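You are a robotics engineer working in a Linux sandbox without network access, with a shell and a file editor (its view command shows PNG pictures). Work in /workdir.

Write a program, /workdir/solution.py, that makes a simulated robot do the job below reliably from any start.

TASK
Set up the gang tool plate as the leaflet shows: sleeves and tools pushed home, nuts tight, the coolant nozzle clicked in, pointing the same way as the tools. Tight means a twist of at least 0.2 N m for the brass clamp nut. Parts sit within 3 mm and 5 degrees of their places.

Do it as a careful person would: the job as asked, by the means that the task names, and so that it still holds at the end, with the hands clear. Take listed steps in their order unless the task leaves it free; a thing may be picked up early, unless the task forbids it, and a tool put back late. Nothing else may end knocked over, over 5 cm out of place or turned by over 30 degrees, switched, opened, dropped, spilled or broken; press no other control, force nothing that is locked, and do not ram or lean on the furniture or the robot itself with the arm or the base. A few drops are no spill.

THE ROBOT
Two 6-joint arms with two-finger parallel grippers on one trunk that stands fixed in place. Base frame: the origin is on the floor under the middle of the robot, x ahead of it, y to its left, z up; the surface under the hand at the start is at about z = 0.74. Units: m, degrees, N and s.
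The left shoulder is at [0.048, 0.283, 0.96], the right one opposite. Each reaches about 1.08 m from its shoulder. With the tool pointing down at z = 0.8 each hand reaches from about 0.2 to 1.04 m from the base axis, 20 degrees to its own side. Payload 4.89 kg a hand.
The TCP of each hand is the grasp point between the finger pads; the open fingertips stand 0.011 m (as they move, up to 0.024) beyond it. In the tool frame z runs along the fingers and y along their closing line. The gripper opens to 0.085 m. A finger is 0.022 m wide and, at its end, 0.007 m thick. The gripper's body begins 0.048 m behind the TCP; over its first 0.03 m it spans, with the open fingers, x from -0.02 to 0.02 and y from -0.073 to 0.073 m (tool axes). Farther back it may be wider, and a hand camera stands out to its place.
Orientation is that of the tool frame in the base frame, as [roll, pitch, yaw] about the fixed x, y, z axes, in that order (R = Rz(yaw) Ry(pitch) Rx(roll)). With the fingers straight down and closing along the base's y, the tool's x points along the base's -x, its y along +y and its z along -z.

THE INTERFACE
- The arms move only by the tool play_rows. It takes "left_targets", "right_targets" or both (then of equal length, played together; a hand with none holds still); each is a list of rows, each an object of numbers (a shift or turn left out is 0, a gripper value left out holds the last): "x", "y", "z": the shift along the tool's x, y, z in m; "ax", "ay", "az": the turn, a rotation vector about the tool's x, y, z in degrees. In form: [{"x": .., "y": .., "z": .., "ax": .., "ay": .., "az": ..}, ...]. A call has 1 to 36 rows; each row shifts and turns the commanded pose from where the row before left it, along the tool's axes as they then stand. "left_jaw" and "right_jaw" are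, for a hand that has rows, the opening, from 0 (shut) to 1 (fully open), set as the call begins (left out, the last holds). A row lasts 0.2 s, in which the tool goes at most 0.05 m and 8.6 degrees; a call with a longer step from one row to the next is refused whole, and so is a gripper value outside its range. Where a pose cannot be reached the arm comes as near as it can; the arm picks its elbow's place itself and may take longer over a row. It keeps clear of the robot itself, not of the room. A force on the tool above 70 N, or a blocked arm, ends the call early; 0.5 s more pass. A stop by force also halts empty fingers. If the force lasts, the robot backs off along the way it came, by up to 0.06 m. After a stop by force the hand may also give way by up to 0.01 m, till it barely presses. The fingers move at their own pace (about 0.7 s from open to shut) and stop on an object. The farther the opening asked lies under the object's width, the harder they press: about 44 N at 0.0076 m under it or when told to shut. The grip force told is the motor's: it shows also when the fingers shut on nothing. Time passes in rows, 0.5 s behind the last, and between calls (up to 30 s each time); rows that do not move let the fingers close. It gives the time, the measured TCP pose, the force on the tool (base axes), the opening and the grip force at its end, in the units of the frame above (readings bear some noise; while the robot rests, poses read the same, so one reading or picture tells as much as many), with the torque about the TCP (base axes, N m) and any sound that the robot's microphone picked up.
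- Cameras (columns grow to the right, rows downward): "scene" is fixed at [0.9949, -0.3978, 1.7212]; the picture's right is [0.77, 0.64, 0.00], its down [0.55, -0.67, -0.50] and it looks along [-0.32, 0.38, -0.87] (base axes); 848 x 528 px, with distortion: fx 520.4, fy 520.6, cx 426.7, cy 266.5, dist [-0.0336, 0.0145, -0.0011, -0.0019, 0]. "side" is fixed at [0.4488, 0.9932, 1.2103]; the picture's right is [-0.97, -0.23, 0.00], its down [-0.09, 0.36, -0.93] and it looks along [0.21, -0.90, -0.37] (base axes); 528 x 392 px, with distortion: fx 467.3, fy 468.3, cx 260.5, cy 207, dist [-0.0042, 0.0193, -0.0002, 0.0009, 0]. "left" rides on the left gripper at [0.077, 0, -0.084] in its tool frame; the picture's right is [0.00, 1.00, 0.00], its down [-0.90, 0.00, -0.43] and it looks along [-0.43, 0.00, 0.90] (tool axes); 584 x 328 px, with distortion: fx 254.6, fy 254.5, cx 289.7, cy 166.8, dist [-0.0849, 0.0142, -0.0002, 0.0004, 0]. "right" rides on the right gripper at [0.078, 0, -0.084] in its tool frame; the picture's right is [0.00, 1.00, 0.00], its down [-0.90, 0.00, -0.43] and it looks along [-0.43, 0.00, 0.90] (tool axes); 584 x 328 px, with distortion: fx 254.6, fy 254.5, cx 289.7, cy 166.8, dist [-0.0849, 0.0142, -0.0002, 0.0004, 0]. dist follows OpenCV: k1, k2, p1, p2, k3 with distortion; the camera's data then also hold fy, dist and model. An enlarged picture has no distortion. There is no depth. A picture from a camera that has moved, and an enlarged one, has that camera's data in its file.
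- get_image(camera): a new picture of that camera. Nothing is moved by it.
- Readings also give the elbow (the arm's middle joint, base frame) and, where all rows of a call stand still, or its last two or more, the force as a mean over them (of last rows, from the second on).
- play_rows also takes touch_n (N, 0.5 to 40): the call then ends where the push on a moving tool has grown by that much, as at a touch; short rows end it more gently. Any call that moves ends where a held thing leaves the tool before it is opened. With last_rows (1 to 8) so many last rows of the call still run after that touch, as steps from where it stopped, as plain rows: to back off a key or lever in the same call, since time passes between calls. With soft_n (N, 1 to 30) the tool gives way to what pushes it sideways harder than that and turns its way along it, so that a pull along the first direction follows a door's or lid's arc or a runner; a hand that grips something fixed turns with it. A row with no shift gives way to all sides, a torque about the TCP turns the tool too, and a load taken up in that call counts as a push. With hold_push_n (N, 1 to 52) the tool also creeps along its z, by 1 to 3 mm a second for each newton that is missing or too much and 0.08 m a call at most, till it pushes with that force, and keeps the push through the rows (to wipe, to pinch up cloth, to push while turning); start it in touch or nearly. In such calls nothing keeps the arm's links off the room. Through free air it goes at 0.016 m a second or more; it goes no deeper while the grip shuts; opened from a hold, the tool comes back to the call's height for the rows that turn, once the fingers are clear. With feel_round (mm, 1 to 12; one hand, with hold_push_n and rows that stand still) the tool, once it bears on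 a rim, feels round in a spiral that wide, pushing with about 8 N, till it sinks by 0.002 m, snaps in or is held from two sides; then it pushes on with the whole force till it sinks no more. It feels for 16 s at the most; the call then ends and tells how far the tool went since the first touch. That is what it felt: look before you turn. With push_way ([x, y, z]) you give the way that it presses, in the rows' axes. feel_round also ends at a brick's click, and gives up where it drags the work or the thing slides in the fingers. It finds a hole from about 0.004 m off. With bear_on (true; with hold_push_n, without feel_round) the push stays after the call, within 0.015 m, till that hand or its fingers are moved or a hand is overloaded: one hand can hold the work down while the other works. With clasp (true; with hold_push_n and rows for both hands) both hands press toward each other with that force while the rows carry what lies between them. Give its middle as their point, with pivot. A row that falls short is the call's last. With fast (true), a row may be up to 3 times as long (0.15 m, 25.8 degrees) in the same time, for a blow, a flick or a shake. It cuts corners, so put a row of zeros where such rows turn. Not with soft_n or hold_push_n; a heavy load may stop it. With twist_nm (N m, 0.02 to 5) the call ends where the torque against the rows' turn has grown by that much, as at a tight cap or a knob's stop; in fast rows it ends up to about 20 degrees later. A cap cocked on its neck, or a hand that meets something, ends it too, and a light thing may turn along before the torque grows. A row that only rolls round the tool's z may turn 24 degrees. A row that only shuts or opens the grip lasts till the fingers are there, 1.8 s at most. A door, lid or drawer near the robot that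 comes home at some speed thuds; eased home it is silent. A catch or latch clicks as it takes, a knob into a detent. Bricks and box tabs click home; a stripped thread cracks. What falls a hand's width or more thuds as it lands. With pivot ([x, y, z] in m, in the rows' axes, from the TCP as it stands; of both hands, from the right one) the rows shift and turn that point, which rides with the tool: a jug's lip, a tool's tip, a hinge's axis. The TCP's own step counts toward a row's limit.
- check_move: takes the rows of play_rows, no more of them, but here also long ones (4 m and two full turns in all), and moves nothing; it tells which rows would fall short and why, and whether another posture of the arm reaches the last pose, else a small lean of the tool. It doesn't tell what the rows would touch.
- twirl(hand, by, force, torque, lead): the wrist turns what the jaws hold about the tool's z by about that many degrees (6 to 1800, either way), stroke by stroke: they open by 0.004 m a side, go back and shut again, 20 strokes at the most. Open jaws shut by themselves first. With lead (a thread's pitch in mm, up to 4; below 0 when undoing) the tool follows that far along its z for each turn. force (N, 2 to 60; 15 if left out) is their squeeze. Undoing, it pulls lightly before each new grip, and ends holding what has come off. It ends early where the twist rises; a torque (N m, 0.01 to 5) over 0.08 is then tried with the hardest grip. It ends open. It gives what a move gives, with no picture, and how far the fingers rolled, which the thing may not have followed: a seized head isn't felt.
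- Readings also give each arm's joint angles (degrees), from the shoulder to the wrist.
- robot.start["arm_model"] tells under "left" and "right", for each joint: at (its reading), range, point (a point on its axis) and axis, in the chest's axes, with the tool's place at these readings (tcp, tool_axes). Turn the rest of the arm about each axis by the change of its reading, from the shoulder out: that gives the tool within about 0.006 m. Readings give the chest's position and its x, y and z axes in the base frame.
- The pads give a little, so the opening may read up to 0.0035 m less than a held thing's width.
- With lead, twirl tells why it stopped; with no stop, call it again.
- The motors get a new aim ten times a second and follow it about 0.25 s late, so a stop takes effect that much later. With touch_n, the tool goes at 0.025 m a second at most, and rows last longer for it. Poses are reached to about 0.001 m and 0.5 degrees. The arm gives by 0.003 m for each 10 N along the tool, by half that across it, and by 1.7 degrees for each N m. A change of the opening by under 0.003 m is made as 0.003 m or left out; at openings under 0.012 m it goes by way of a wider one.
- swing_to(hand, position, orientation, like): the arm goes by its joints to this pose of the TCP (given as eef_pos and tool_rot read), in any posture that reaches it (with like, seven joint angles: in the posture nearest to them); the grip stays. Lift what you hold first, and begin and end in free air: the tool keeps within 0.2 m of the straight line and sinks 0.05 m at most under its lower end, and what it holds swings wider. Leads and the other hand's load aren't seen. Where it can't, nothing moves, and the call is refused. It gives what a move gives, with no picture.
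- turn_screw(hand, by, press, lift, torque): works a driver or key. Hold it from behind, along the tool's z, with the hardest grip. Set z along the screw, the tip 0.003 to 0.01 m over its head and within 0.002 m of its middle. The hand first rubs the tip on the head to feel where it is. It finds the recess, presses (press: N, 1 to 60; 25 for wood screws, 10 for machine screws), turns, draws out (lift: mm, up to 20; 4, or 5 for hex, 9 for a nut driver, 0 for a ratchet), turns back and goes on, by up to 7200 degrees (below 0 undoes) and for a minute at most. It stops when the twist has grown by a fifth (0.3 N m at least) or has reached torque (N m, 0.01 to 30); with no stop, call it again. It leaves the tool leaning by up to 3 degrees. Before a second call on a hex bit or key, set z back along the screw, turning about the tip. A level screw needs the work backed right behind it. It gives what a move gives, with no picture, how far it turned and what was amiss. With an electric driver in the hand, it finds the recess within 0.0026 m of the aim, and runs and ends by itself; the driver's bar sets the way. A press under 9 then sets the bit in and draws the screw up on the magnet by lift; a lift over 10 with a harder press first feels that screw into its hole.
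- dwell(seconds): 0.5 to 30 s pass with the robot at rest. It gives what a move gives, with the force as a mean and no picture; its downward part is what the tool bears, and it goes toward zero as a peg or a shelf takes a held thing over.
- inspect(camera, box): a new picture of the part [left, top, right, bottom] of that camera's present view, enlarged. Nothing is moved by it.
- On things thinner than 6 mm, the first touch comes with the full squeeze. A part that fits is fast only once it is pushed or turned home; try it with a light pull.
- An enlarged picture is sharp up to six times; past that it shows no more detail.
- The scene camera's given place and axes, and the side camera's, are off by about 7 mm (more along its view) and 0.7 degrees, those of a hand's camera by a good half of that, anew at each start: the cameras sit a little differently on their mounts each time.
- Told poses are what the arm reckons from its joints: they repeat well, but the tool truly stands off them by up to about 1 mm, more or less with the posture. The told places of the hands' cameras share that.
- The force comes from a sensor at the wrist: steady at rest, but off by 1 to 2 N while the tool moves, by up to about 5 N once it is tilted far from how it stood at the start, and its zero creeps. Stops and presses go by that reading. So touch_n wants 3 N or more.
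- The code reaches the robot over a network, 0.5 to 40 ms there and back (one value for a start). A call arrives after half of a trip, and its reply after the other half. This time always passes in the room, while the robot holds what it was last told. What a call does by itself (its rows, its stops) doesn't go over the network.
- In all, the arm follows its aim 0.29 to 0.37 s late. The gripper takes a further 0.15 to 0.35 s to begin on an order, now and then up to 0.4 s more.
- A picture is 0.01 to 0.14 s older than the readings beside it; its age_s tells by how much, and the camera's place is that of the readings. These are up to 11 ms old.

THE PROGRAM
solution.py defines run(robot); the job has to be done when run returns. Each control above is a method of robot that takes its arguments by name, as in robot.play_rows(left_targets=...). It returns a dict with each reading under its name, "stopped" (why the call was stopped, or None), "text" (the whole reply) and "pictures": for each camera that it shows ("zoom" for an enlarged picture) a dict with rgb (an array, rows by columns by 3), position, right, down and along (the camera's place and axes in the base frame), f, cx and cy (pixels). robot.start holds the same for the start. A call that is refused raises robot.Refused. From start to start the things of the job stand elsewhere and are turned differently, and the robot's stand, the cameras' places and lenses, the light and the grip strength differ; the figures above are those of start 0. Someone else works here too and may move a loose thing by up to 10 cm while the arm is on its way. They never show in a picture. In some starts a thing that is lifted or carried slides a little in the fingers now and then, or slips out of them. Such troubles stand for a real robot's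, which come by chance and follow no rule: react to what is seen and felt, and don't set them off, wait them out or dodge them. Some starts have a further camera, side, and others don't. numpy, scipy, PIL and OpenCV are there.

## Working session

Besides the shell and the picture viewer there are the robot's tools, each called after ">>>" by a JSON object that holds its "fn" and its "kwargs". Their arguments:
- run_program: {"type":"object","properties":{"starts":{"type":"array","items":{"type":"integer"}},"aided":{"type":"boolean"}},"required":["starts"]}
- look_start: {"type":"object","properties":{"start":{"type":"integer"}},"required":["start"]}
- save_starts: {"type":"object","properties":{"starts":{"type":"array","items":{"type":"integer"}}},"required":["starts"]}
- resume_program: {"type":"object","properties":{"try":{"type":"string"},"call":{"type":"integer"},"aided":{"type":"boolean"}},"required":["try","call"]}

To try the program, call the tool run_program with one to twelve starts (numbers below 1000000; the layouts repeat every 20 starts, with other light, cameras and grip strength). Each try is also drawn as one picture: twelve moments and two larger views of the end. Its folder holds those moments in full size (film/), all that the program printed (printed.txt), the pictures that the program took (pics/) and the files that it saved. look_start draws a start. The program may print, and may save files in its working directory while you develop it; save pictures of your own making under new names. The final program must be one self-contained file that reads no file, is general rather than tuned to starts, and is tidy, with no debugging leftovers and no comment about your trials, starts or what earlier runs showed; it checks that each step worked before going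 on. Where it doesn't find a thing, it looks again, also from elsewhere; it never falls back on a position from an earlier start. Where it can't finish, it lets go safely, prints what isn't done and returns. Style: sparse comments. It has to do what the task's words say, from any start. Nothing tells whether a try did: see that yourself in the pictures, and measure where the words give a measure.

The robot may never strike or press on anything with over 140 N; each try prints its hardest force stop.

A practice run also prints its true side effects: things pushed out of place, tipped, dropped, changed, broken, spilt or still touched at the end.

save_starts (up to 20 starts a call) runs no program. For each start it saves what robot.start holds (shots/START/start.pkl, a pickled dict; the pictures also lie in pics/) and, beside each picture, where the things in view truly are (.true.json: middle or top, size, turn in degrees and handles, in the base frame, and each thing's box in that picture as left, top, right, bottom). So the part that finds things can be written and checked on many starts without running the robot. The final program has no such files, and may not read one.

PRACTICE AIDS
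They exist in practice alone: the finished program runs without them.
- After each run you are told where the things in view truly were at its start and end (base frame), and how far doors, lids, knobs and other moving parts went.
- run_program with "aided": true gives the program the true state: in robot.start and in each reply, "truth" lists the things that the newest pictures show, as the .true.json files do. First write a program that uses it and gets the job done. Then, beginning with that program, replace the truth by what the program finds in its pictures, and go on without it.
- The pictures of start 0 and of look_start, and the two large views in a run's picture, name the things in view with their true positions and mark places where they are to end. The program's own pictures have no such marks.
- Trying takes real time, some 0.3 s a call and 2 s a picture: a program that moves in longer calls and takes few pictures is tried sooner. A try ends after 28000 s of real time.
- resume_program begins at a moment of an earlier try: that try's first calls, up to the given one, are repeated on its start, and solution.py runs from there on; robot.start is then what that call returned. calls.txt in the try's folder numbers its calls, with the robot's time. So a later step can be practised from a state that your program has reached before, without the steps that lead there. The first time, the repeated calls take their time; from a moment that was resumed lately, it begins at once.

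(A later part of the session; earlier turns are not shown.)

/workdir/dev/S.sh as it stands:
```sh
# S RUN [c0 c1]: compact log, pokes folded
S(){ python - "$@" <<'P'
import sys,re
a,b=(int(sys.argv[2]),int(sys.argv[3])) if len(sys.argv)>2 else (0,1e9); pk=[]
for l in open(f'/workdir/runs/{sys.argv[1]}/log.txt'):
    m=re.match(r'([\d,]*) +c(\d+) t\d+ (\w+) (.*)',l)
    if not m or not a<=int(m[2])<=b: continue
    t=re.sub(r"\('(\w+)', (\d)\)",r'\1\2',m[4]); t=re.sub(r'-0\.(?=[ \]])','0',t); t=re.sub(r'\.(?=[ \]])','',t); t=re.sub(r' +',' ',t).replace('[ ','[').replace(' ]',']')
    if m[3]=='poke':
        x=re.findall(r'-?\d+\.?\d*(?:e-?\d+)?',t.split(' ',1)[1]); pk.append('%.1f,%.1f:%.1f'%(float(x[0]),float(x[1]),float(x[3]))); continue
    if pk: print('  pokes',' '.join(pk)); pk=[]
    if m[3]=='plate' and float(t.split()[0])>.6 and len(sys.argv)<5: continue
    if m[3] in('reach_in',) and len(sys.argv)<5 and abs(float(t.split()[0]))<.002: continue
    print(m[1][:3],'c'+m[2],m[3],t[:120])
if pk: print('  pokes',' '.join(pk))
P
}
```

```bash
cd /workdir && cat src/e_bench.py src/g_eyes.py
```

```text
# ---------------------------------------------------------------- what is on the bench

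CELL = 0.005
CELLS = np.stack(np.meshgrid(np.arange(0.22, 1.3, CELL), np.arange(-0.85, 0.87, CELL), [TABLE],
                             indexing="ij"), -1)[:, :, 0]
EASEL_CLOUD = EASEL.points(0.012)
EASEL_CLOUD = EASEL_CLOUD[EASEL_CLOUD[:, 2] > -0.001]


def seen(views, masks):
    """The cells of the table's plane that lie in the mask in any of the views."""
    layer = np.zeros(CELLS.shape[:2], bool)
    for view, mask in zip(views, masks):
        uv = view.project(CELLS.reshape(-1, 3)).reshape(*layer.shape, 2)
        layer |= view.inside(uv) & (view.sample(uv, (mask & ~view.own_hand).astype(np.float32)) > 0.6)
    return layer


def bare_table(views):
    table = seen(views, (view.masks["table"] for view in views))
    return cv2.morphologyEx(table.astype(np.uint8), cv2.MORPH_OPEN, np.ones((2, 2))) > 0


def share(layer, yaw, *boxes):
    """For each cell, the mean of a map over boxes (x0, x1, y0, y1 in mm) laid there at this yaw."""
    r = int(np.ceil(max(np.hypot(max(-b[0], b[1]), max(-b[2], b[3])) for b in boxes) * MM / CELL))
    i, j = np.mgrid[-r:r + 1, -r:r + 1] * CELL / MM
    c, s, _ = level(yaw)
    u, v = c * i + s * j, c * j - s * i
    kernel = np.any([(u >= x0) & (u <= x1) & (v >= y0) & (v <= y1) for x0, x1, y0, y1 in boxes], axis=0)
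    return cv2.filter2D(layer.astype(np.float32), -1, (kernel / kernel.sum()).astype(np.float32),
                        borderType=cv2.BORDER_REPLICATE)


def peaks(merits, yaws, least, count, spacing):
    """The best places, well apart, in maps of merit for each yaw."""
    merit, which = np.max(merits, axis=0), np.argmax(merits, axis=0)
    for _ in range(count):
        at = np.unravel_index(merit.argmax(), merit.shape)
        if merit[at] < least:
            return
        yield flat(*CELLS[at][:2], yaws[which[at]])
        merit[np.linalg.norm(CELLS - CELLS[at], axis=-1) < spacing] = -1


def within(T, P, boxes):
    """Whether any of the points lies in one of the boxes (mm) of the frame T."""
    u, v, _ = apply(inv(T), P).T / MM
    return any(((u >= x0) & (u <= x1) & (v >= y0) & (v <= y1)).any() for x0, x1, y0, y1 in boxes)


class Hand:
    """The hand at some opening, with what it holds, for checks of room."""

    def __init__(self, width, load=None, G=None):
        self.shape = hand_shape(width)
        ends = finger_shape(width)
        self.body = np.vstack(self.shape.corners()[len(ends.solids):])
        if load is not None:
            self.shape.add(load, G, edges=False)
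            ends.add(load, G, edges=False)
        self.ends = ends.hull()
        hull = self.shape.hull()
        self.low, self.high = hull.min(0) - 0.03, hull.max(0) + 0.03

    def room(self, arm, T, cloud, floor=0.0008):
        """The gap to the nearest obstacle, up to 2 cm; below zero where the pose can't be taken."""
        stance = posture(arm.side, T)
        if stance is None or stance[3][:, 2].min() < TABLE + 0.12:
            return -1.0
        if apply(T, self.ends)[:, 2].min() < TABLE + floor or apply(T, self.body)[:, 2].min() < TABLE + floor + 0.008:
            return -1.0
        local = (cloud[:, :3] - T[:3, 3]) @ T[:3, :3]
        near = ((local > self.low) & (local < self.high)).all(1)
        gap = (self.shape.distance(local[near]) - cloud[near, 3]).min(initial=0.02)
        tall = cloud[cloud[:, 2] > stance[3][:, 2].min() - 0.09, :3]
        return min(gap, np.linalg.norm(tall[:, None] - stance[3], axis=-1).min(initial=1.0) - 0.07)


@functools.lru_cache(maxsize=64)
def empty_hand(width):
    return Hand(width)


def padded(P, pad):
    return np.c_[P, np.full(len(P), pad)]


class Bench:
    def __init__(self):
        self.plate = None
        self.mounted = {}           # (kind, station): pose on the plate
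        self.loose = []
        self.easels = []
        self.top = self.free = np.zeros(CELLS.shape[:2], bool)
        self.fixed = np.zeros((0, 4))

    def seat(self, kind, station):
        return self.plate @ seat(kind, station, self.mounted.get(("holder", station)))

    def assembly(self, *without):
        shape = Shape().add(PLATE, np.eye(4))
        for step, T in self.mounted.items():
            if step not in without:
                shape.add(SHAPES[step[0]], T)
        return shape

    def screen(self, around, without=None, plate=True):
        """The known things that may hide something at this place."""
        shape = Shape()
        for part in self.loose:
            if part is not without and np.linalg.norm(part.T[:3, 3] - around) < 0.25:
                shape.add(part.shape, part.T, edges=False)
        if plate and self.plate is not None and np.linalg.norm(self.plate[:3, 3] - around) < 0.3:
            shape.add(self.assembly(), self.plate, edges=False)
        return shape

    def cloud(self, target=None, movable=True, plate=True, near=None, on_board=True, radius=0.14):
        """Points on the obstacles other than the target, each with the gap that it asks for."""
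        fixed = self.fixed
        if on_board and target is not None and (target.cradled or target.floor == TABLE + BOARD):
            fixed = fixed[(np.linalg.norm(fixed[:, :3] - target.middle, axis=1) > 0.075) | (fixed[:, 3] > 0)]
        clouds = [fixed] + [padded(apply(part.T, CLOUDS[part.kind]), 0.0025) for part in self.loose
                            if part is not target and (movable or part.cradled)]
        if plate and self.plate is not None:
            clouds.append(padded(apply(self.plate, CLOUDS["plate"]), 0.0003))
            clouds += [padded(apply(self.plate @ T, CLOUDS[kind]), 0.0003) for (kind, _), T in self.mounted.items()]
        cloud = np.vstack(clouds)
        if near is not None:
            cloud = cloud[np.linalg.norm(cloud[:, :2] - near[:2], axis=1) < radius + 2 * (cloud[:, 2] - TABLE)]
        return cloud

    def known_pixels(self, view, grow=3):
        things = [(part.shape, part.T) for part in self.loose] + [(EASEL, T) for T in self.easels]
        if self.plate is not None:
            things += [(SHAPES[kind], self.plate @ T) for (kind, _), T in self.mounted.items()]
        mask = np.zeros(view.rgb.shape[:2], bool)
        for shape, T in things:
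            mask |= view.covered(shape, T)
        return widened(mask, grow)

    def read(self, view, kinds, at, known=None):
        """The likeliest part of these kinds at a place in a close view, and its score."""
        around = view.project(ring(at, 0.028) + ring(at, 0.04))
        floors = [floor for floor, colour in ((TABLE + BOARD, "wood"), (TABLE, "table"))
                  if view.sample(around, view.masks[colour].astype(np.float32)).mean() > 0.2]
        if self.plate is not None and within(self.plate, [at], [(-165, 165, -45, 45)]):
            floors.append(TABLE + 0.016)
        screen = self.screen(at, known)
        found = [] if known is None else [polished(view, known, screen)]
        if not found or found[0][1] < 0.75:
            found += [recognise(view, kind, at, floors or [TABLE], screen) for kind in kinds]
        return max(found, key=lambda reading: reading[1])

    def chart(self, views):
        """Maps the free table top, the easels, the plate and all else from overlapping wide views."""
        table, wood = bare_table(views), seen(views, (view.masks["wood"] for view in views))
        _, labels, stats, _ = cv2.connectedComponentsWithStats(table.astype(np.uint8))
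        cells = np.argwhere(labels == 1 + stats[1:, 4].argmax())[:, ::-1].astype(np.int32)
        self.top = cv2.fillConvexPoly(np.zeros(table.shape, np.uint8), cv2.convexHull(cells), 1) > 0
        self.find_easels(views, seen(views, (view.masks["pale"] for view in views)) & ~table, table)
        self.find_plate(views)
        known = [self.known_pixels(view, 4) for view in views]
        if self.plate is not None:
            known = [mask | view.covered(PLATE, self.plate, 4) for view, mask in zip(views, known)]
        other = seen(views, (~mask for mask in known)) & ~table
        other = cv2.morphologyEx(other.astype(np.uint8), cv2.MORPH_OPEN, np.ones((3, 3))) > 0
        self.free = self.top & ~other
        clutter = other & widened(self.top, 6)
        board = widened(~widened(~widened(wood, 4), 16), 22)
        clouds = [padded(CELLS[cells] + height * Z, 0.0) for cells, height in (
            (clutter, BOARD), (clutter & ~(board & widened(table, 3)), 0.028), (clutter & ~widened(wood, 3), 0.042))]
        for T in self.easels:
            clouds.append(padded(apply(T, EASEL_CLOUD), 0.008))
            u, v, _ = np.moveaxis(apply(inv(T), CELLS), -1, 0)
            self.free &= ~((u > -0.005) & (abs(v) < 0.22))
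        ahead = self.easels[0] if self.easels else flat(0, 0, 0)
        back = apply(inv(ahead), CELLS[self.top])[:, 0].max()
        wall = grid((Y, 1.0, 0.025), (Z, 0.3, 0.025)) + (back + 0.005, 0, 0.3)
        self.fixed = np.vstack(clouds + [padded(apply(ahead, wall), 0.01)])

    def find_easels(self, views, pale, table):
        yaws = np.arange(-36, 37, 3)
        merits = [share(pale, yaw, (5, 110, -205, 205)) - share(pale, yaw, (-25, -5, -205, 205))
                  + 0.5 * share(table, yaw, (-25, -5, -205, 205), (0, 40, 220, 240), (0, 40, -240, -220)) for yaw in yaws]
        self.easels = []
        for T in peaks(merits, yaws, 1.05, 2, 0.3):
            if T[0, 3] > 0.65:
                showing = sorted(views, key=lambda view: -len(view.outline(EASEL, T)[0]))[:3]
                self.easels.append(fit(showing, EASEL, T, (8, 8, 0.1, 0.01, 0.01, 2), reach=0.01)[0])

    def find_plate(self, views):
        solid = seen(views, (~view.masks["wood"] for view in views)) & ~bare_table(views) & self.top
        solid &= seen(views, (view.masks["pale"] for view in views)) | ~seen(views, (view.masks["wood"] for view in views))
        for T in self.easels:
            u, v, _ = np.moveaxis(apply(inv(T), CELLS), -1, 0)
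            solid = solid & ~((u > 0) & (abs(v) < 0.24))
        yaws, best = np.arange(0, 180, 3), (None, 0.5)
        rim = [(-175, 175, 43, 60), (-175, 175, -60, -43), (163, 180, -43, 43), (-180, -163, -43, 43)]
        merits = [share(solid, yaw, (-152, 152, -32, 32)) - 0.6 * share(solid, yaw, *rim) for yaw in yaws]
        for guess in [self.plate] * (self.plate is not None) + list(peaks(merits, yaws, 0.5, 5, 0.12)):
            for T in (guess, guess @ pose(R=turn(Z, 180))):
                showing = sorted(views, key=lambda view: -view.outline(PLATE, T)[3].sum())[:3]
                found = [self.fit_plate(view, T, 0.03, 6) for view in showing]
                score = np.mean([score for _, score in found])
                if score > best[1]:
                    best = max(found, key=lambda f: f[1])[0], score
            if best[1] > 0.72:
                break
        self.plate = best[0]
        if self.plate is not None:
            self.loose = [part for part in self.loose
                          if self.assembly().distance(apply(inv(self.plate) @ part.T, CORES[part.kind])).min() > -0.003]

    def fit_plate(self, view, T, play, turns):
        """The plate's pose in a view, sought within play (m) and turns (degrees) of T, and its score."""
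        shape, screen, step = self.assembly(), self.screen(T[:3, 3], plate=False), max(0.001, play / 15)
        shifts = grid((T[:3, 0], play, step), (T[:3, 1], 0.6 * play, step))
        tried = [slide(view, shape, T @ pose(R=turn(Z, yaw)), shifts, step, screen)
                 for yaw in np.arange(-turns, turns + 0.1, 1.0)]
        starts = [T] + [start for start, _ in sorted(tried, key=lambda found: -found[1])[:3]]
        slack = (play / MM / 5, play / MM / 5, 1, 0.1, 0.1, 2)
        fits = [fit([view], shape, start, slack, reach=2 * step, screen=screen, prior=T) for start in starts]
        found, score = max(fits, key=lambda fitted: fitted[1] - 0.04 * min(1.0, apart(fitted[0], T) / 0.002))
        hand = pose(view.tool[:3, 3])
        found = hand @ pose(R=swing(found[:3, 2], Z)) @ inv(hand) @ found       # the camera's tilt is about the pads
        return flat(found[0, 3], found[1, 3], heading(found[:3, 0])), score

    def fit_holder(self, view, station, *without):
        """Follows how a holder, with what it carries, has turned on its stud."""
        key, stud = ("holder", station), pose(np.array((*STUD_HOLE, 22)) * MM)
        riders = [step for step in self.mounted if step[1] == station and step[0] not in ("nut", "nozzle")]
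        shape, before = Shape(), self.mounted[key]
        for step in riders:
            if step not in without:
                shape.add(SHAPES[step[0]], inv(before @ stud) @ self.mounted[step])
        screen = Shape().add(self.assembly(*(set(riders) - set(without))), self.plate, edges=False)
        start = self.plate @ pose((seat(*key) @ stud)[:3, 3], before[:3, :3])
        T, score = max((fit([view], shape, start @ pose(R=turn(Z, a)), (0.3, 0.3, 0.3, 0.05, 0.05, 1.2), None, 0.0015,
                            screen, start) for a in (0, -1.5, 1.5)), key=lambda found: found[1])
        if score > 0.45:
            T = inv(self.plate) @ T
            now = flat(*T[:2, 3], heading(T[:3, 0]), (before @ stud)[2, 3]) @ inv(stud)
            for step in riders:
                self.mounted[step] = now @ inv(before) @ self.mounted[step]
        return score


# ---------------------------------------------------------------- looking

class Moved(Trouble):
    """Something is not where it was, so the step has to be planned anew."""


LOOKOUTS = (
    ((0.5, 0.5, 1.1, 20), (0.7, 0.5, 1.1, 12), (0.82, 0.42, 1.08, -5), (0.8, 0.12, 1.08, -8),
     (0.68, 0.12, 1.1, 10), (0.5, 0.12, 1.1, 20)),
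    ((0.45, 0.32, 1.06, 15), (0.6, 0.62, 1.06, 5), (0.8, 0.58, 1.06, 0), (0.76, 0.28, 1.06, -15),
     (0.72, 0.0, 1.06, 0), (0.62, 0.3, 1.06, 15), (0.56, -0.02, 1.06, 10)),
)


class Eyes:
    """Moves the hands about above the bench and keeps track of what their cameras show."""

    def __init__(self, robot):
        self.rig, self.bench = Rig(robot), Bench()
        self.planner = Planner(self.bench, self.rig.arms)
        self.duds = []

    def hand(self, arm, jaw=None):
        if arm.hold is None:
            return empty_hand(round(max(arm.width, jaw or 0), 3))
        return Hand(arm.hold.width, SHAPES[arm.kind], arm.hold.G)

    def travel(self, arm, goal, jaw=None):
        for other in self.rig.arms:
            if other is not arm:
                self.park(other)
        self.fly(arm, goal, jaw)

    def fly(self, arm, goal, jaw=None):
        stations = self.planner.way(arm, goal, self.hand(arm, jaw))
        if jaw is not None and stations[0][2, 3] > arm.aim[2, 3] + 0.005:
            arm.move(stations[0])
        stopped = arm.move(*stations, speed=0.04 if arm.hold is None else 0.025, jaw=jaw)
        if arm.hold is not None and not arm.holding:
            raise Trouble(f"the {arm.kind} has slipped out of the fingers")
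        if not stopped and arm.astray(goal):
            arm.resync()
            stopped = arm.move(goal, speed=0.01, touch_n=10)
        if stopped or arm.astray(goal):
            arm.resync()
            raise Trouble(f"the {arm.name} hand didn't get there: {stopped}")
        arm.tare = arm.force

    def park(self, arm):
        place = pose((0.42, 0.56 * arm.side, 1.08), down(180))
        if apart(arm.aim, place) > 0.01:
            self.fly(arm, place)

    def calibrate(self, arm):
        for x, y in ((0.55, 0.3), (0.6, 0.1), (0.65, 0.45)):
            self.travel(arm, pose((x, y * arm.side, 1.1), down(180, -10)))
            views = []
            for width in (0.02, 0.05, OPEN):
                arm.grip(width)
                views.append(arm.view(apply(arm.pose, pad_shape(width).edges[:, :3])))
            correction = calibrate(views)
            LOG("calibrate", arm.name, correction)
            if correction is not None:
                arm.correction = correction
                return

    def missing(self):
        have = collections.Counter([part.kind for part in self.bench.loose] + [kind for kind, _ in self.bench.mounted])
        return collections.Counter(kind for kind, _ in STEPS) - have

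    def survey(self):
        views, self.duds = [], []
        for lookouts in LOOKOUTS:
            for arm in self.rig.arms:
                for x, y, z, lean in lookouts:
                    self.travel(arm, pose((x, y * arm.side, z), down(180, lean)), OPEN)
                    views.append(self.scan(arm))
            self.bench.chart(views)
            LOG("survey", self, views)
            if self.bench.plate is not None and self.bench.easels and not self.missing():
                break

    def scan(self, arm):
        """Brings the list of loose parts up to date from one wide view."""
        bench, view = self.bench, arm.view()
        for part in list(bench.loose):
            shown = painted_share(view, part.kind, part.T, bench.screen(part.T[:3, 3], part), 0.9)
            if shown is not None and shown < 0.15 and filled_share(view, part.kind, part.T) < 0.6:
                LOG("gone", part.kind, part.T, view=view)
                bench.loose.remove(part)
        blind = view.own_hand.copy()
        blind[:2], blind[-2:], blind[:, :2], blind[:, -2:] = True, True, True, True
        ground = (view.bare > 0) | (bench.plate is not None and view.covered(PLATE, bench.plate))
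        for colour in ("blue", "red", "green", "bronze", "gold", "dark"):
            kinds = [kind for kind, patch in PATCHES.items() if patch[0] == colour]
            sizes = min(PATCHES[kind][2] for kind in kinds), max(PATCHES[kind][3] for kind in kinds)
            tried = []
            while len(tried) < 8 and any(self.missing()[kind] for kind in kinds):
                known = bench.known_pixels(view)
                places = [at for at in blotches(view, view.masks[colour] & ~known & ~view.own_hand, *sizes,
                                                ground | known, widened(blind, 2))
                          if all(np.linalg.norm(at - p) > 0.015 for p in tried)
                          and sum(np.linalg.norm(at - p) < 0.02 for p in self.duds) < 3]
                if not places:
                    break
                tried.append(places[0])
                if self.identify(arm, kinds, places[0]) is None:
                    self.duds.append(places[0])
        return view

    def identify(self, arm, kinds, at, known=None):
        """Takes a close look at a patch of colour and enters the part that it belongs to."""
        bench = self.bench
        view = arm.view(ring(at, 0.045 if kinds[-1] in ("holder", "sleeve", "nut") else 0.075))
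        part, score = bench.read(view, kinds, at, known)
        LOG("identify", kinds, at, part, score, view=view)
        if score < (0.54 if known is None else 0.45):
            return None
        bench.loose = [p for p in bench.loose if p is not known and np.linalg.norm(p.middle - part.middle) > 0.018
                       and not (p.kind == part.kind and p.kind not in ("holder", "sleeve", "nut"))] + [part]
        return part

    def look(self, arm, around=None):
        """A picture for which the held part, if there is one, has been measured anew."""
        if arm.hold is None:
            return arm.view(around)
        if not arm.holding:
            raise Trouble(f"the {arm.kind} has slipped out of the fingers")
        shape = SHAPES[arm.kind]
        if around is None:
            view = arm.view()
        else:
            view = arm.view(np.vstack([around, apply(arm.held, shape.hull())]))
            T, score = fit_held(view, arm.kind, arm.held, arm.pose)
            LOG("held", arm.kind, score, difference(inv(arm.pose) @ T, arm.hold.G), view=view, T=T)
            if score < 0.35:
                raise Trouble(f"the {arm.kind} sits oddly in the fingers")
            arm.hold = arm.hold._replace(G=inv(arm.pose) @ T)
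        view.carries(shape, arm.held)
        return view

    def watch_plate(self, view, play=0.005, turns=1):
        """Updates the plate's pose; tells whether it is still about where it was."""
        T, score = self.bench.fit_plate(view, self.bench.plate, play, turns)
        LOG("plate", score, difference(T, self.bench.plate), view=view, T=T)
        there = score > 0.42 - 0.004 * len(self.bench.mounted)
        if there:
            self.bench.plate = T
        return there

    def seek_plate(self, arm):
        x, y, _ = self.bench.plate[:3, 3]
        views, before = [], self.bench.plate
        for dx, dy in ((-0.1, 0.08), (-0.1, -0.08), (-0.2, 0)):
            T = pose((min(x + dx, 0.72), y + dy, 1.06), down(180))
            if arm.reaches(T):
                self.travel(arm, T)
                views.append(self.look(arm))
        if views:
            self.bench.find_plate(views)
        if not views or self.bench.plate is None:
            self.bench.plate = before
            raise Trouble("the plate is not to be seen")

    def measure(self, view, step):
        """The pose on the plate of a part that has been put on; None if it isn't there."""
        (kind, _), bench = step, self.bench
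        goal, (sign, length, _) = bench.seat(*step), ENTRIES[kind]
        screen = Shape().add(bench.assembly(step), bench.plate, edges=False)
        out = np.outer(np.arange(0, length, 0.5) * MM, -sign * goal[:3, 2])
        jet, swivels = apply(goal, [np.array(JET) * MM]), [np.eye(3)]
        slack = (0.3, 0.6, 3, 1.0, 0.6, 0.01) if kind in BORED else (0.2, 0.2, 3, 0.3, 0.3, 2 if kind == "holder" else 0.01)
        if kind == "nozzle" and view.inside(view.project(jet))[0] and not view.screen.hides(view.eye, jet)[0]:
            swivels = [turn(Z, a) for a in range(-36, 37, 6)] + [turn(level(a), 2) for a in range(0, 360, 45)]
            slack = (0.5, 0.5, 1.5, 2, 2, 5)
        starts = [slide(view, SHAPES[kind], goal @ pose(R=R), out, 0.001, screen)[0] for R in swivels]
        starts += [goal, max((shifted(goal, d) for d in out[::2]),
                             key=lambda T: painted_share(view, kind, T, screen, 0.08) or 0.0)]
        fits = [fit([view], SHAPES[kind], T, slack, goal[:3, :3], 0.0015, screen) for T in starts]
        T, score, shown = max(((T, score, painted_share(view, kind, T, screen, 0.08)) for T, score in fits),
                              key=lambda found: found[1] + (found[2] or 0.0))
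        LOG("measure", step, score, shown, inv(goal) @ T, view=view, T=T)
        score += 0.2 * (step in bench.mounted)
        there = score > (0.52 if kind == "holder" else 0.3) and score + (0.6 if shown is None else shown) > 1.05
        return inv(bench.plate) @ T if there else None


def fit_held(view, kind, T, tool):
    """The pose of a held part, which can only have slid along the pads and turned between them."""
    shape, frame = SHAPES[kind], tool[:3, :3]
    if kind != "holder":
        frame = np.stack([T[:3, 2], tool[:3, 1], np.cross(T[:3, 2], tool[:3, 1])], 1)
    roll = 3 if kind == "nozzle" else 0.05
    steady = fit([view], shape, T, (0.7, 0.2, 0.3, roll, 0.4, 0.3), frame, 0.0015)
    if steady[1] > 0.66:
        return steady
    pads, sight = tool @ pose((0, 0, fingertip(view.width) - 0.01)), unit(T[:3, 3] - view.eye)
    shifts = grid((tool[:3, 0], 0.01, 0.001), (tool[:3, 2], 0.012, 0.001))
    tried = [slide(view, shape, pads @ pose(R=turn(Y, a)) @ inv(pads) @ T, shifts, 0.001) for a in range(-36, 37, 4)]
    slid = max((fit([view], shape, start, (2, 0.2, 2, roll, 3, 0.3), frame, 0.0015)
                for start in [steady[0]] + [T for T, _ in sorted(tried, key=lambda found: -found[1])[:3]]),
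               key=lambda found: found[1] - 15 * abs(difference(found[0], T)[:3] @ sight))
    return slid if slid[1] > steady[1] + 0.15 else steady
```

```bash
cd /workdir && . dev/S.sh; for s in 41 56 57 54 50 46 43; do echo == $s; grep -B5 -E " trouble .*(slipped|come down)" runs/025_start$s/log.txt | grep -E "closed|trouble|held|pick" | cut -c1-170; done
```

```text
== 41
    c239 t389 pick ('sleeve', 1) right 0.155
    c253 t406 closed sleeve 0.0231 [-0.2  0.  -0.5][-0.   0.2  0. ]
    c255 t410 trouble ('sleeve', 1) the sleeve has slipped out of the fingers
== 56
    c241 t377 closed sleeve 0.0232 [-0.2 -0.   0.1][-0.   0.1 -0. ]
066 c245 t384 held sleeve 0.816 [0.1 0.1 0.5][0.  0.5 0. ]
    c246 t386 trouble ('sleeve', 1) the sleeve hasn't come down to the table
== 57
    c173 t267 pick ('sleeve', 0) right 0.0554
    c184 t281 closed sleeve 0.0232 [0.2 0.  0.3][0.  0.1 0. ]
    c186 t283 trouble ('sleeve', 0) the sleeve has slipped out of the fingers
    c342 t548 pick ('red', 0) right 0.0656
    c354 t561 closed red 0.0198 [ 0.3  0.  -0.3][ 0.   0.2 -0. ]
    c357 t567 trouble ('red', 0) the red has slipped out of the fingers
    c907 t2084 closed nozzle 0.0198 [-0.3 -0.   0.2][ 0. -0. -0.]
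    c909 t2089 trouble ('nozzle', 0) the nozzle has slipped out of the fingers
== 54
    c207 t326 closed sleeve 0.0236 [ 0.8 -0.  -0.2][-0.   0.2 -0. ]
058 c211 t332 held sleeve 0.821 [-0.2 -0.4  0. ][0.  0.  0.2]
    c216 t343 closed sleeve 0.0232 [-0.2 -0.  -0.1][ 0.  0. -0.]
    c218 t346 trouble ('sleeve', 0) the sleeve has slipped out of the fingers
    c235 t368 closed sleeve 0.0232 [-0.3  0.   0.2][ 0.   0.1 -0. ]
065 c239 t374 held sleeve 0.839 [ 0.2 -0.1  0.1][-0.   0.1 -0. ]
    c240 t377 trouble ('sleeve', 0) the sleeve hasn't come down to the table
    c310 t475 pick ('sleeve', 0) right 0.172
    c321 t490 closed sleeve 0.0236 [-0.1 -0.  -0.2][-0.  -0.2  0. ]
    c323 t494 trouble ('sleeve', 0) the sleeve has slipped out of the fingers
== 50
    c297 t506 closed sleeve 0.0231 [-0.   0.   0.1][ 0.   0.2 -0. ]
070 c301 t512 held sleeve 0.828 [-0.2  0.1  0.4][-0.   0.2 -0.1]
    c306 t521 closed sleeve 0.0231 [ 0.8 -0.  -0.2][-0.   0.2 -0. ]
    c308 t523 trouble ('sleeve', 0) the sleeve has slipped out of the fingers
    c316 t533 pick ('sleeve', 0) left 0.46
    c328 t553 closed sleeve 0.0231 [-0.4  0.  -0.7][0.  0.3 0. ]
    c330 t556 trouble ('sleeve', 0) the sleeve has slipped out of the fingers
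    c746 t1411 pick ('nut', 1) left 0.0173
    c758 t1425 closed nut 0.0248 [-0.1  0.   0.6][-0.   0.4  0. ]
    c760 t1427 trouble ('nut', 1) the nut has slipped out of the fingers
    c859 t1884 pick ('nut', 3) left 0.0135
    c870 t1896 closed nut 0.0244 [ 0.2 -0.   0.9][ 0.   0.3 -0. ]
    c872 t1899 trouble ('nut', 3) the nut has slipped out of the fingers
== 46
    c240 t403 pick ('sleeve', 1) right 0.196
    c252 t419 closed sleeve 0.0231 [ 0.2 -0.   0.3][ 0.   0.2 -0. ]
    c255 t424 trouble ('sleeve', 1) the sleeve has slipped out of the fingers
    c334 t563 pick ('sleeve', 3) right 0.728
    c346 t578 closed sleeve 0.0231 [ 0.4 -0.   0.2][-0.  -0.1 -0. ]
    c348 t580 trouble ('sleeve', 3) the sleeve has slipped out of the fingers
== 43
    c678 t1569 pick ('nut', 3) left 0.223
    c688 t1581 closed nut 0.0248 [-0.1 -0.  -0.3][-0.  -0.2  0. ]
    c691 t1587 trouble ('nut', 3) the nut has slipped out of the fingers
```

```bash
cd /workdir && cat src/f_plan.py
```

```text
# ---------------------------------------------------------------- planning

STEPS = ([(kind, i) for kind in ("holder", "sleeve") for i in range(4)] + list(zip(LEAFLET_ORDER, range(4)))
         + [("nut", i) for i in range(4)] + [("nozzle", 0)])
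CLEAR = 0.082           # carried this far over the table, a thing passes over all parts
STANDOFF = 0.075        # the hand looks at a part from this far back
DEEPER = 0.0058         # a cradle's posts keep the fingers this far from a full grip

# Where a part is gripped (mm): the place along its z, its width there, how far the fingertips reach past.
GRIPS = {"holder": (20, 40, 11.6), "nut": (10.5, 24.8, 5.5), "sleeve": (-13, 24, 7), "nozzle": (17, 20, 7),
         **{colour: (-13, 20, 7) for colour in TOOLS}}
HOSE = (24, 0, 77.3)    # the nozzle is taken here where its body can't be got at
HOSE_WIDTH = 0.013
ROLL = (110, 196)       # rolled this far from its other side, the nozzle topples on to rest on its usual one
# How a part goes in: the way along its z, over what length (mm), and its point that enters first (mm).
ENTRIES = {"holder": (-1, 54.5, (*STUD_HOLE, 0)), "nut": (-1, 14.5, (0, 0, 0)), "sleeve": (1, 34, (0, 0, 34)),
           "nozzle": (-1, 9, (0, 0, -9)), **{colour: (1, 30, (0, 0, 30)) for colour in TOOLS}}
WORK_ZONE = [(-175, 240, -60, 70), (-150, 110, -150, 0)]

Hold = collections.namedtuple("Hold", "G width cost")               # G: the part's pose in the tool's frame
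Pick = collections.namedtuple("Pick", "cost arm part hold T opening")


def cheapest(options):
    return min(options, key=lambda option: option[0], default=None)


def cost_of(option):
    return option[0] if option else None


def by_cost(options):
    return sorted(options, key=lambda option: option[0])


def backed(T, distance):
    return shifted(T, -distance * T[:3, 2])


def lifted(T, hand):
    lowest = min(apply(T, hand.ends)[:, 2].min(), apply(T, hand.body)[:, 2].min() - 0.008)
    return shifted(T, Z * max(0.0, TABLE + CLEAR - lowest))


def run_up(kind, goal):
    """The shift from a seat to where the part is just clear of it."""
    sign, length, _ = ENTRIES[kind]
    return -sign * (length + 4) * MM * goal[:3, 2]


def strain(arm, T):
    """A cost that grows near the limits of the arm."""
    _, roll, spare, _ = posture(arm.side, T)
    return abs(roll) / 600 + max(0, abs(roll) - 150) / 25 + max(0, 1 - spare / 0.03)


def stances(arm, kind, T, G, tilts=(0,)):
    """The reachable poses of the tool, with their costs, for a part at T that may turn about its own axis."""
    if kind in ("holder", "nozzle", "plate"):
        spins = [0]
    else:
        spins = range(0, 360, 15) if abs(T[2, 2]) > 0.7 else [a + tilt for a in (0, 180) for tilt in tilts]
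    poses = [T @ pose(R=turn(Z, a)) @ inv(G) for a in spins]
    return by_cost((strain(arm, P) + 3 * abs(P[2, 1]), P) for P in poses
                   if P[2, 2] < -0.5 and abs(P[2, 1]) < 0.2 + max(tilts) / 60 and arm.reaches(P))


def holds(part):
    """The grips on a resting part: the closing line level, the fingers leaning about it."""
    along, width, depth = np.array(GRIPS[part.kind]) * MM
    R, leans, found = part.T[:3, :3], (0, 7, 15, 30, 45), []
    if part.kind == "holder":
        yaws = heading(R[:, abs(R[2]).argmin()]) + np.arange(0, 360, 90)
    elif abs(R[2, 2]) > 0.7:
        yaws, leans = [heading(R[:, 0])], (0, 20, 45)
    else:
        yaws = heading(R[:, 2]) + np.array([180, 0])
    if part.cradled:
        depth, leans = depth - DEEPER, (0, 5, 10)
    if part.kind == "nozzle":
        leans += (52, 58)
    grips = [(along * Z, width, yaw, 0.6 * (level(yaw) @ R[:, 2] > 0.5)) for yaw in yaws]
    if part.kind == "nozzle":
        grips += [(np.array(HOSE) * MM, HOSE_WIDTH, heading(R @ (1, 0, 0.1)) + a, 2) for a in (0, 180)]
    for (at, across, yaw, cost), lean in itertools.product(grips, {s * a for a in leans for s in (1, -1)}):
        tool = down(yaw, lean)
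        if part.kind == "holder" and abs(tool[:, 1] @ R[:, 0]) > 0.7:
            across, cost = 0.046, cost + 1
        T, hand = pose(apply(part.T, at) - tool[:, 2] * (fingertip(across) - depth), tool), empty_hand(across)
        T[2, 3] += max(0.0, part.floor + 0.0015 - apply(T, hand.ends)[:, 2].min())
        if apply(T, hand.body)[:, 2].min() > part.floor + 0.01:
            found.append(Hold(inv(T) @ part.T, across, cost + abs(lean) / (10 if part.cradled else 40)))
    return sorted(found, key=lambda hold: hold.cost)


def plate_holds():
    found = []
    for x, tips, yaw, lean in itertools.product((-4, -25), (2, 11), (0, 180), (0, -12, 12)):
        tool = down(yaw, lean)
        T = pose(np.array([x, 0, tips + abs(lean) / 7]) * MM - tool[:, 2] * fingertip(0.07), tool)
        found.append(Hold(inv(T), 0.07, abs(x + 4) / 15 + tips / 10 + abs(lean) / 20))
    return found


def grasp(arm, part, hold, cloud):
    """The best way for an arm to come to this hold on a resting part; None if there is no room."""
    extras = (0.004,) if part.cradled else (0.015, 0.006)
    for extra in extras:
        hand = empty_hand(round(hold.width + extra, 3))
        for cost, T in stances(arm, part.kind, part.T, hold.G):
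            if all(hand.room(arm, backed(T, d), cloud) > 0.0003 for d in (0, STANDOFF, 0.015, 0.04)):
                return Pick(hold.cost + cost + 0.5 * (extra < extras[0]), arm, part, hold, T, hold.width + extra)
    return None


def seating(arm, hold, kind, goal, cloud, off_plate, care):
    """The cost and the tool's pose of the best way to seat a held part, or None; care widens the margins."""
    options = stances(arm, kind, goal, hold.G, (0, -10, 10, -20, 20))
    if kind == "nut":
        options = [(cost, T) for cost, T in options if T[2, 2] < -0.99 and abs(posture(arm.side, T)[1]) < 45][:3]
    for cost, T in options:
        loaded, released = Hand(hold.width, SHAPES[kind], hold.G), empty_hand(round(hold.width + 0.008, 3))
        before = shifted(T, run_up(kind, goal))
        checks = [(released, backed(T, d), cloud) for d in (STANDOFF, 0, 0.03)]
        checks += [(loaded, lifted(before, loaded), cloud), (loaded, before, cloud), (loaded, T, off_plate)]
        if kind == "nut":
            checks += [(empty_hand(0.038), T @ pose(R=turn(Z, a)), cloud) for a in (-120, -60, 60, 120)]
        if all(hand.room(arm, at, points) > (care - 1) * MM and posture(arm.side, at)[2] > 0.01 * care
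               for hand, at, points in checks):
            return cost, T
    return None


def resting(kind, rest, at, yaw):
    middle = apply(rest, SHAPES[kind].hull().mean(0))
    return Part(kind, flat(at[0], at[1], yaw) @ shifted(rest, -middle * (1, 1, 0)))


def in_the_way(part, arm, hand, poses, gap=0.004):
    cloud = padded(apply(part.T, CLOUDS[part.kind]), gap)
    return not part.cradled and any(hand.room(arm, T, cloud, -1) < 0 for T in poses)


def upset(part):
    """The angle between how a part lies and how it usually does."""
    return angle(part.T[2, :3], RESTS[part.kind][0][2, :3])


def rolled(T, degrees):
    """A lying nozzle's pose after it has rolled from its other side towards its usual one."""
    return shifted(T, np.cross(Z, T[:3, 2]) * 0.01 * np.radians(degrees)) @ pose(R=turn(Z, -degrees))


class Planner:
    def __init__(self, bench, arms):
        self.bench, self.arms = bench, arms

    def picks(self, part, movable=True):
        cloud = self.bench.cloud(part, movable, near=part.middle)
        cloud = np.vstack([cloud, padded(apply(part.T, CLOUDS[part.kind]), 0.0)])
        return by_cost(filter(None, (grasp(arm, part, hold, cloud) for hold in holds(part) for arm in self.arms)))

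    def seating(self, arm, hold, step, part=None, movable=True, care=1):
        goal = self.bench.seat(*step)
        if not stances(arm, step[0], goal, hold.G, (0, -20, 20)):
            return None
        return seating(arm, hold, step[0], goal, *(self.bench.cloud(part, movable, plate, goal[:3, 3])
                                                   for plate in (True, False)), care)

    def direct(self, step, part, movable=True):
        """The picks from which a part can go straight to its seat, each with its whole cost."""
        found = [(pick, self.seating(pick.arm, pick.hold, step, part, movable)) for pick in self.picks(part, movable)]
        return by_cost(pick._replace(cost=pick.cost + seated[0]) for pick, seated in found if seated)

    def clearings(self, step, part):
        """The loose parts that alone keep a part from its seat, each with a test for the place that it is taken to."""
        pick = cheapest(self.direct(step, part, movable=False))
        if pick is None:
            return []
        seated = self.seating(pick.arm, pick.hold, step, part, False)[1]
        before = shifted(seated, run_up(step[0], self.bench.seat(*step)))
        hand = Hand(pick.opening, part.shape, pick.hold.G)
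        poses = [backed(T, d) for T in (pick.T, seated, before) for d in (0, 0.03)]
        return [(other, lambda laid, _: None if in_the_way(laid, pick.arm, hand, poses, 0.015) else 0)
                for other in self.bench.loose if other is not part and in_the_way(other, pick.arm, hand, poses)]

    def way_out(self, arm, hand, part):
        """The pose, aside if something overhangs the part that has been gripped, from which it can be lifted."""
        cloud = self.bench.cloud(part, near=part.middle)
        above = cloud[cloud[:, 2] > apply(part.T, part.shape.hull())[:, 2].max()]

        def merit(d):
            rising = min(hand.room(arm, shifted(arm.aim, d + h * Z), above) for h in np.arange(0, CLEAR, 0.008))
            sliding = min(hand.room(arm, shifted(arm.aim, k * d), cloud) for k in (0.3, 0.6, 1))
            return min(rising, 0.004) + min(sliding, 0) - 0.03 * np.linalg.norm(d)

        if part.cradled or merit(np.zeros(3)) > 0.003:
            return arm.aim
        return shifted(arm.aim, max((d for r in (0, 0.008, 0.02, 0.035) for d in ring(np.zeros(3), r)), key=merit))

    def spots(self, part, keep_out=()):
        """Places on the table where a part may be laid aside, the best first; keep_out are poses of the plate."""
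        bench, chosen = self.bench, []
        clearance = cv2.distanceTransform(bench.free.astype(np.uint8), cv2.DIST_L2, 5)[::5, ::5] * CELL
        P, clearance = CELLS[::5, ::5][clearance > 0.05], clearance[clearance > 0.05]
        for other in bench.loose:
            if other is not part:
                distances = np.linalg.norm(P[:, None, :2] - apply(other.T, other.shape.hull())[:, :2], axis=-1)
                clearance = np.minimum(clearance, distances.min(1))
        cost = (np.linalg.norm(P - part.middle, axis=1) + 10 * np.maximum(0, 0.075 - clearance)
                + 2 * np.maximum(0, abs(P[:, 0] - 0.64) - 0.14) + 2 * np.maximum(0, abs(P[:, 1]) - 0.5))
        zone = [(x0 - 40, x1 + 40, y0 - 40, y1 + 40) for x0, x1, y0, y1 in WORK_ZONE]
        for at in P[np.argsort(cost)]:
            if all(np.linalg.norm(at - p) > 0.07 for p in chosen) and not any(
                    within(T, [at], zone) for T in [bench.plate, *keep_out]):
                chosen.append(at)
                yield at

    def layings(self, part, grips, keep_out=()):
        """For spot after spot, the ways to lay a part down there with one of the (cost, arm, hold) grips."""
        grips = [(cost + drop / MM, arm, hold._replace(G=shifted(hold.G, drop * Z)), *more)
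                 for drop in (0, 0.003, 0.006) for cost, arm, hold, *more in grips]
        for at in itertools.islice(self.spots(part, keep_out), 30):
            cloud, found = self.bench.cloud(part, near=at, on_board=False), []
            for rest in RESTS[part.kind]:
                for yaw in [0] if part.kind != "holder" and abs(rest[2, 2]) > 0.7 else range(0, 360, 30):
                    laid = resting(part.kind, rest, at, yaw)
                    if part.shape.distance(apply(inv(laid.T), cloud[:, :3])).min(initial=1) < 0.012:
                        continue
                    laying, grip = first_grasp(laid, grips, cloud)
                    if laying:
                        twist = angle(laid.T[:2, :3].ravel(), part.T[:2, :3].ravel())
                        found.append((laying.cost + twist / 300 + 9 * (rest is not RESTS[part.kind][0]), grip, laying))
            yield by_cost(found), cloud

    def laying(self, arm):
        """The handiest way to lay down what a hand holds; None if there is none."""
        layings = self.layings(Part(arm.kind, arm.held), [(0, arm, arm.hold)])
        return next((options[0][2] for options, _ in layings if options), None)

    def detour(self, part, test=lambda laid, cloud: 0, keep_out=()):
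        """A pick and a laying that take a part elsewhere; test gives what a place costs, None if it won't do."""
        picks, tumble = self.picks(part), None
        for options, cloud in self.layings(part, [(pick.cost, pick.arm, pick.hold, pick) for pick in picks], keep_out):
            good = []
            for cost, grip, laying in options:
                extra = test(laying.part, cloud)
                if extra is not None:
                    good.append((cost + extra, grip[3], laying))
                elif tumble is None and upset(laying.part) < upset(part) - 30:
                    tumble = grip[3], laying
            if good:
                return cheapest(good)[1:]
            if tumble and upset(tumble[1].part) > 25:
                break
        if tumble is None:
            raise Trouble(f"the {part.kind} can't be moved to a better place")
        return tumble

    def handiness(self, step, part):
        """A test for places from which a part can go straight to its seat."""
        grips = self.seatable(step, part)
        return lambda laid, cloud: cost_of(upset(laid) < 20 and first_grasp(laid, grips, cloud)[0])

    def rolling(self, part, cloud):
        """The pick by which a nozzle on its other side can be rolled over where it lies, if there is room."""
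        if upset(part) < 90 or NOZZLE.distance(apply(inv(rolled(part.T, ROLL[1])), cloud[:, :3])).min(initial=1) < 0.012:
            return None
        stages = [Part("nozzle", rolled(part.T, a)) for a in np.linspace(ROLL[0], 0, 4)]
        return next((grasp(arm, part, hold, cloud) for hold in holds(part) for arm in self.arms
                     if hold.width == HOSE_WIDTH and all(grasp(arm, stage, hold, cloud) for stage in stages)), None)

    def seatable(self, step, part=None):
        """The grips on a part in its usual rest with which it can be seated."""
        sample = resting(step[0], RESTS[step[0]][0], (0, 0), 0)
        found = [(self.seating(arm, hold, step, part, False), arm, hold) for hold in holds(sample) for arm in self.arms]
        return by_cost((seated[0] + hold.cost, arm, hold) for seated, arm, hold in found if seated)

    def way(self, arm, goal, hand, part=None):
        """Stations of a path to the goal that passes over everything."""
        cloud = self.bench.cloud(part, on_board=False)
        cloud = cloud[cloud[:, 2] > TABLE + 0.05]
        first, last = lifted(arm.aim, hand), lifted(goal, hand)
        for rise, pull in itertools.product((0, 0.03, 0.07, 0.14, 0.24), (0, 0.06, 0.15)):
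            vias = [shifted(T, Z * min(rise, max(0, 1.14 - T[2, 3])) - pull * X) for T in (first, last)]
            stations = [first] + vias * (rise + pull > 0) + [last]
            poses = [T for A, B in zip(stations, stations[1:]) for T in arm.route(A, B, 0.02)]
            poses = list(itertools.dropwhile(lambda T: not arm.reaches(T), poses[:5])) + poses[5:]
            if all(hand.room(arm, T, cloud, CLEAR - 0.006) > 0.002 for T in poses[:-1]):
                return stations + [goal]
        raise Trouble(f"no clear way for the {arm.name} hand")

    def viewpoint(self, step):
        """An arm, and a pose from which its camera shows how deep the parts at this step's station sit."""
        at, hand = self.bench.seat(*step)[:3, 3] * (1, 1, 0) + (TABLE + 0.035) * Z, empty_hand(OPEN)
        cloud, front, options = self.bench.cloud(near=at), heading(-self.bench.plate[:3, 1]), []
        for arm, yaw, lean in itertools.product(self.arms, range(-60, 61, 20), (0, -15, 15)):
            T = pose(at, down(front + yaw, lean)) @ pose((-0.02, 0, -0.115))
            if hand.room(arm, T, cloud, CLEAR) > 0.004:
                options.append((strain(arm, T) + (abs(yaw) + abs(lean)) / 60 + apart(arm.aim, T), arm, T))
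        if not options:
            raise Trouble("there is no room to look at the plate")
        return cheapest(options)[1:]

    def workable(self, plate, steps, limit, care, loose_arms):
        """Whether these steps can be done with the plate there, at costs under the limit."""
        cloud = self.bench.cloud(movable=False, plate=False, near=plate[:3, 3], radius=0.36)
        for kind, station in steps:
            cradled = kind in BORED
            sample = Part(kind, flat(0, 0, 0) @ (CRADLE if cradled else RESTS[kind][0]), cradled=cradled)
            arms = self.arms[1:] if cradled else self.arms if kind == "nozzle" else loose_arms
            grips = [hold for hold in holds(sample) if hold.G[0, 2] < 0 or not cradled]
            spare = limit + (1.4 if kind == "nozzle" else 0)
            found = ((seating(arm, hold, kind, plate @ seat(kind, station), cloud, cloud, care), hold)
                     for hold in grips if hold.cost < spare for arm in arms)
            if not any(seated and seated[0] + hold.cost < spare for seated, hold in found):
                return False
        return True

    def plate_move(self, steps):
        """A pick of the plate, the poses that it passes to a better place, and the parts that are in the way."""
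        bench, plate = self.bench, Part("plate", self.bench.plate)
        own = bench.cloud(movable=False, near=plate.T[:3, 3])
        picks = by_cost(filter(None, (grasp(arm, plate, hold, own) for hold in plate_holds() for arm in self.arms)))
        cloud, hull = bench.cloud(movable=False, plate=False), PLATE.hull()[:8]
        cloud = cloud[cloud[:, 2] < TABLE + 0.3]
        clearance = cv2.distanceTransform(bench.free.astype(np.uint8), cv2.DIST_L2, 5) * CELL
        things = [apply(part.T, part.shape.hull()) for part in bench.loose if not part.cradled]
        goals = []
        for x, y, yaw in itertools.product(np.arange(0.56, 0.83, 0.025), np.arange(-0.15, 0.21, 0.025), range(-180, 180, 15)):
            T = flat(x, y, heading(plate.T[:3, 0]) + yaw)
            i, j = np.round((apply(T, hull)[:, :2] - CELLS[0, 0, :2]) / CELL).astype(int).T
            if clearance[i, j].min() > 0.03:
                crowd = sum(within(T, P, [(-170, 170, -50, 50)]) for P in things)
                goals.append((10 * apart(T, plate.T) + abs(yaw) / 60 + crowd, T))
        plans = []
        for cost, goal in by_cost(goals):
            if plans and cost > cheapest(plans)[0] or len(plans) > 8:
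                break
            if picks and self.workable(goal, steps, 0.7, 3, self.arms[:1]):
                plans += itertools.islice(self.carries(picks, goal, cloud), 1)
        if not plans:
            raise Trouble("the plate can't be moved to a better place")
        return cheapest(plans)[1:]

    def carries(self, picks, goal, cloud):
        """Low paths of the gripped plate to the goal, which only loose parts are in the way of."""
        start, shape = self.bench.plate, self.bench.assembly()
        for pick in picks[:8]:
            arm, G = pick.arm, pick.hold.G
            hand, wide, found = Hand(pick.opening, shape, G), Hand(pick.opening + 0.01, shape, G), []
            slid = pose(goal[:3, 3], start[:3, :3])
            for vias in ([], [slid], *([shifted(start, 0.04 * level(a))] for a in range(0, 360, 90))):
                stations = [T @ inv(G) for T in (start, *vias, goal)]
                poses = [T for A, B in zip(stations, stations[1:]) for T in arm.route(A, B, 0.012, 4)]
                least = min(0.008, hand.room(arm, pick.T, cloud, -1) - 0.001)
                if all(hand.room(arm, T, cloud, -1) > least for T in poses + [backed(poses[-1], STANDOFF)]):
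                    blockers = [part for part in self.bench.loose if in_the_way(part, arm, wide, [pick.T] + poses)]
                    sweep = sum(angle(A[:3, 1], B[:3, 1]) for A, B in zip(poses, poses[1:]))
                    found.append((10 * apart(start, goal) + sweep / 60 + len(blockers) + 0.2 * len(vias) + pick.cost,
                                  pick, [T @ G for T in poses], blockers))
            if found:
                yield cheapest(found)


def first_grasp(part, grips, cloud):
    """The first of the (cost, arm, hold) grips that can be taken on a part, with that cost added."""
    for grip in grips:
        found = grasp(grip[1], part, grip[2], cloud)
        if found:
            return found._replace(cost=found.cost + grip[0]), grip
    return None, None
```

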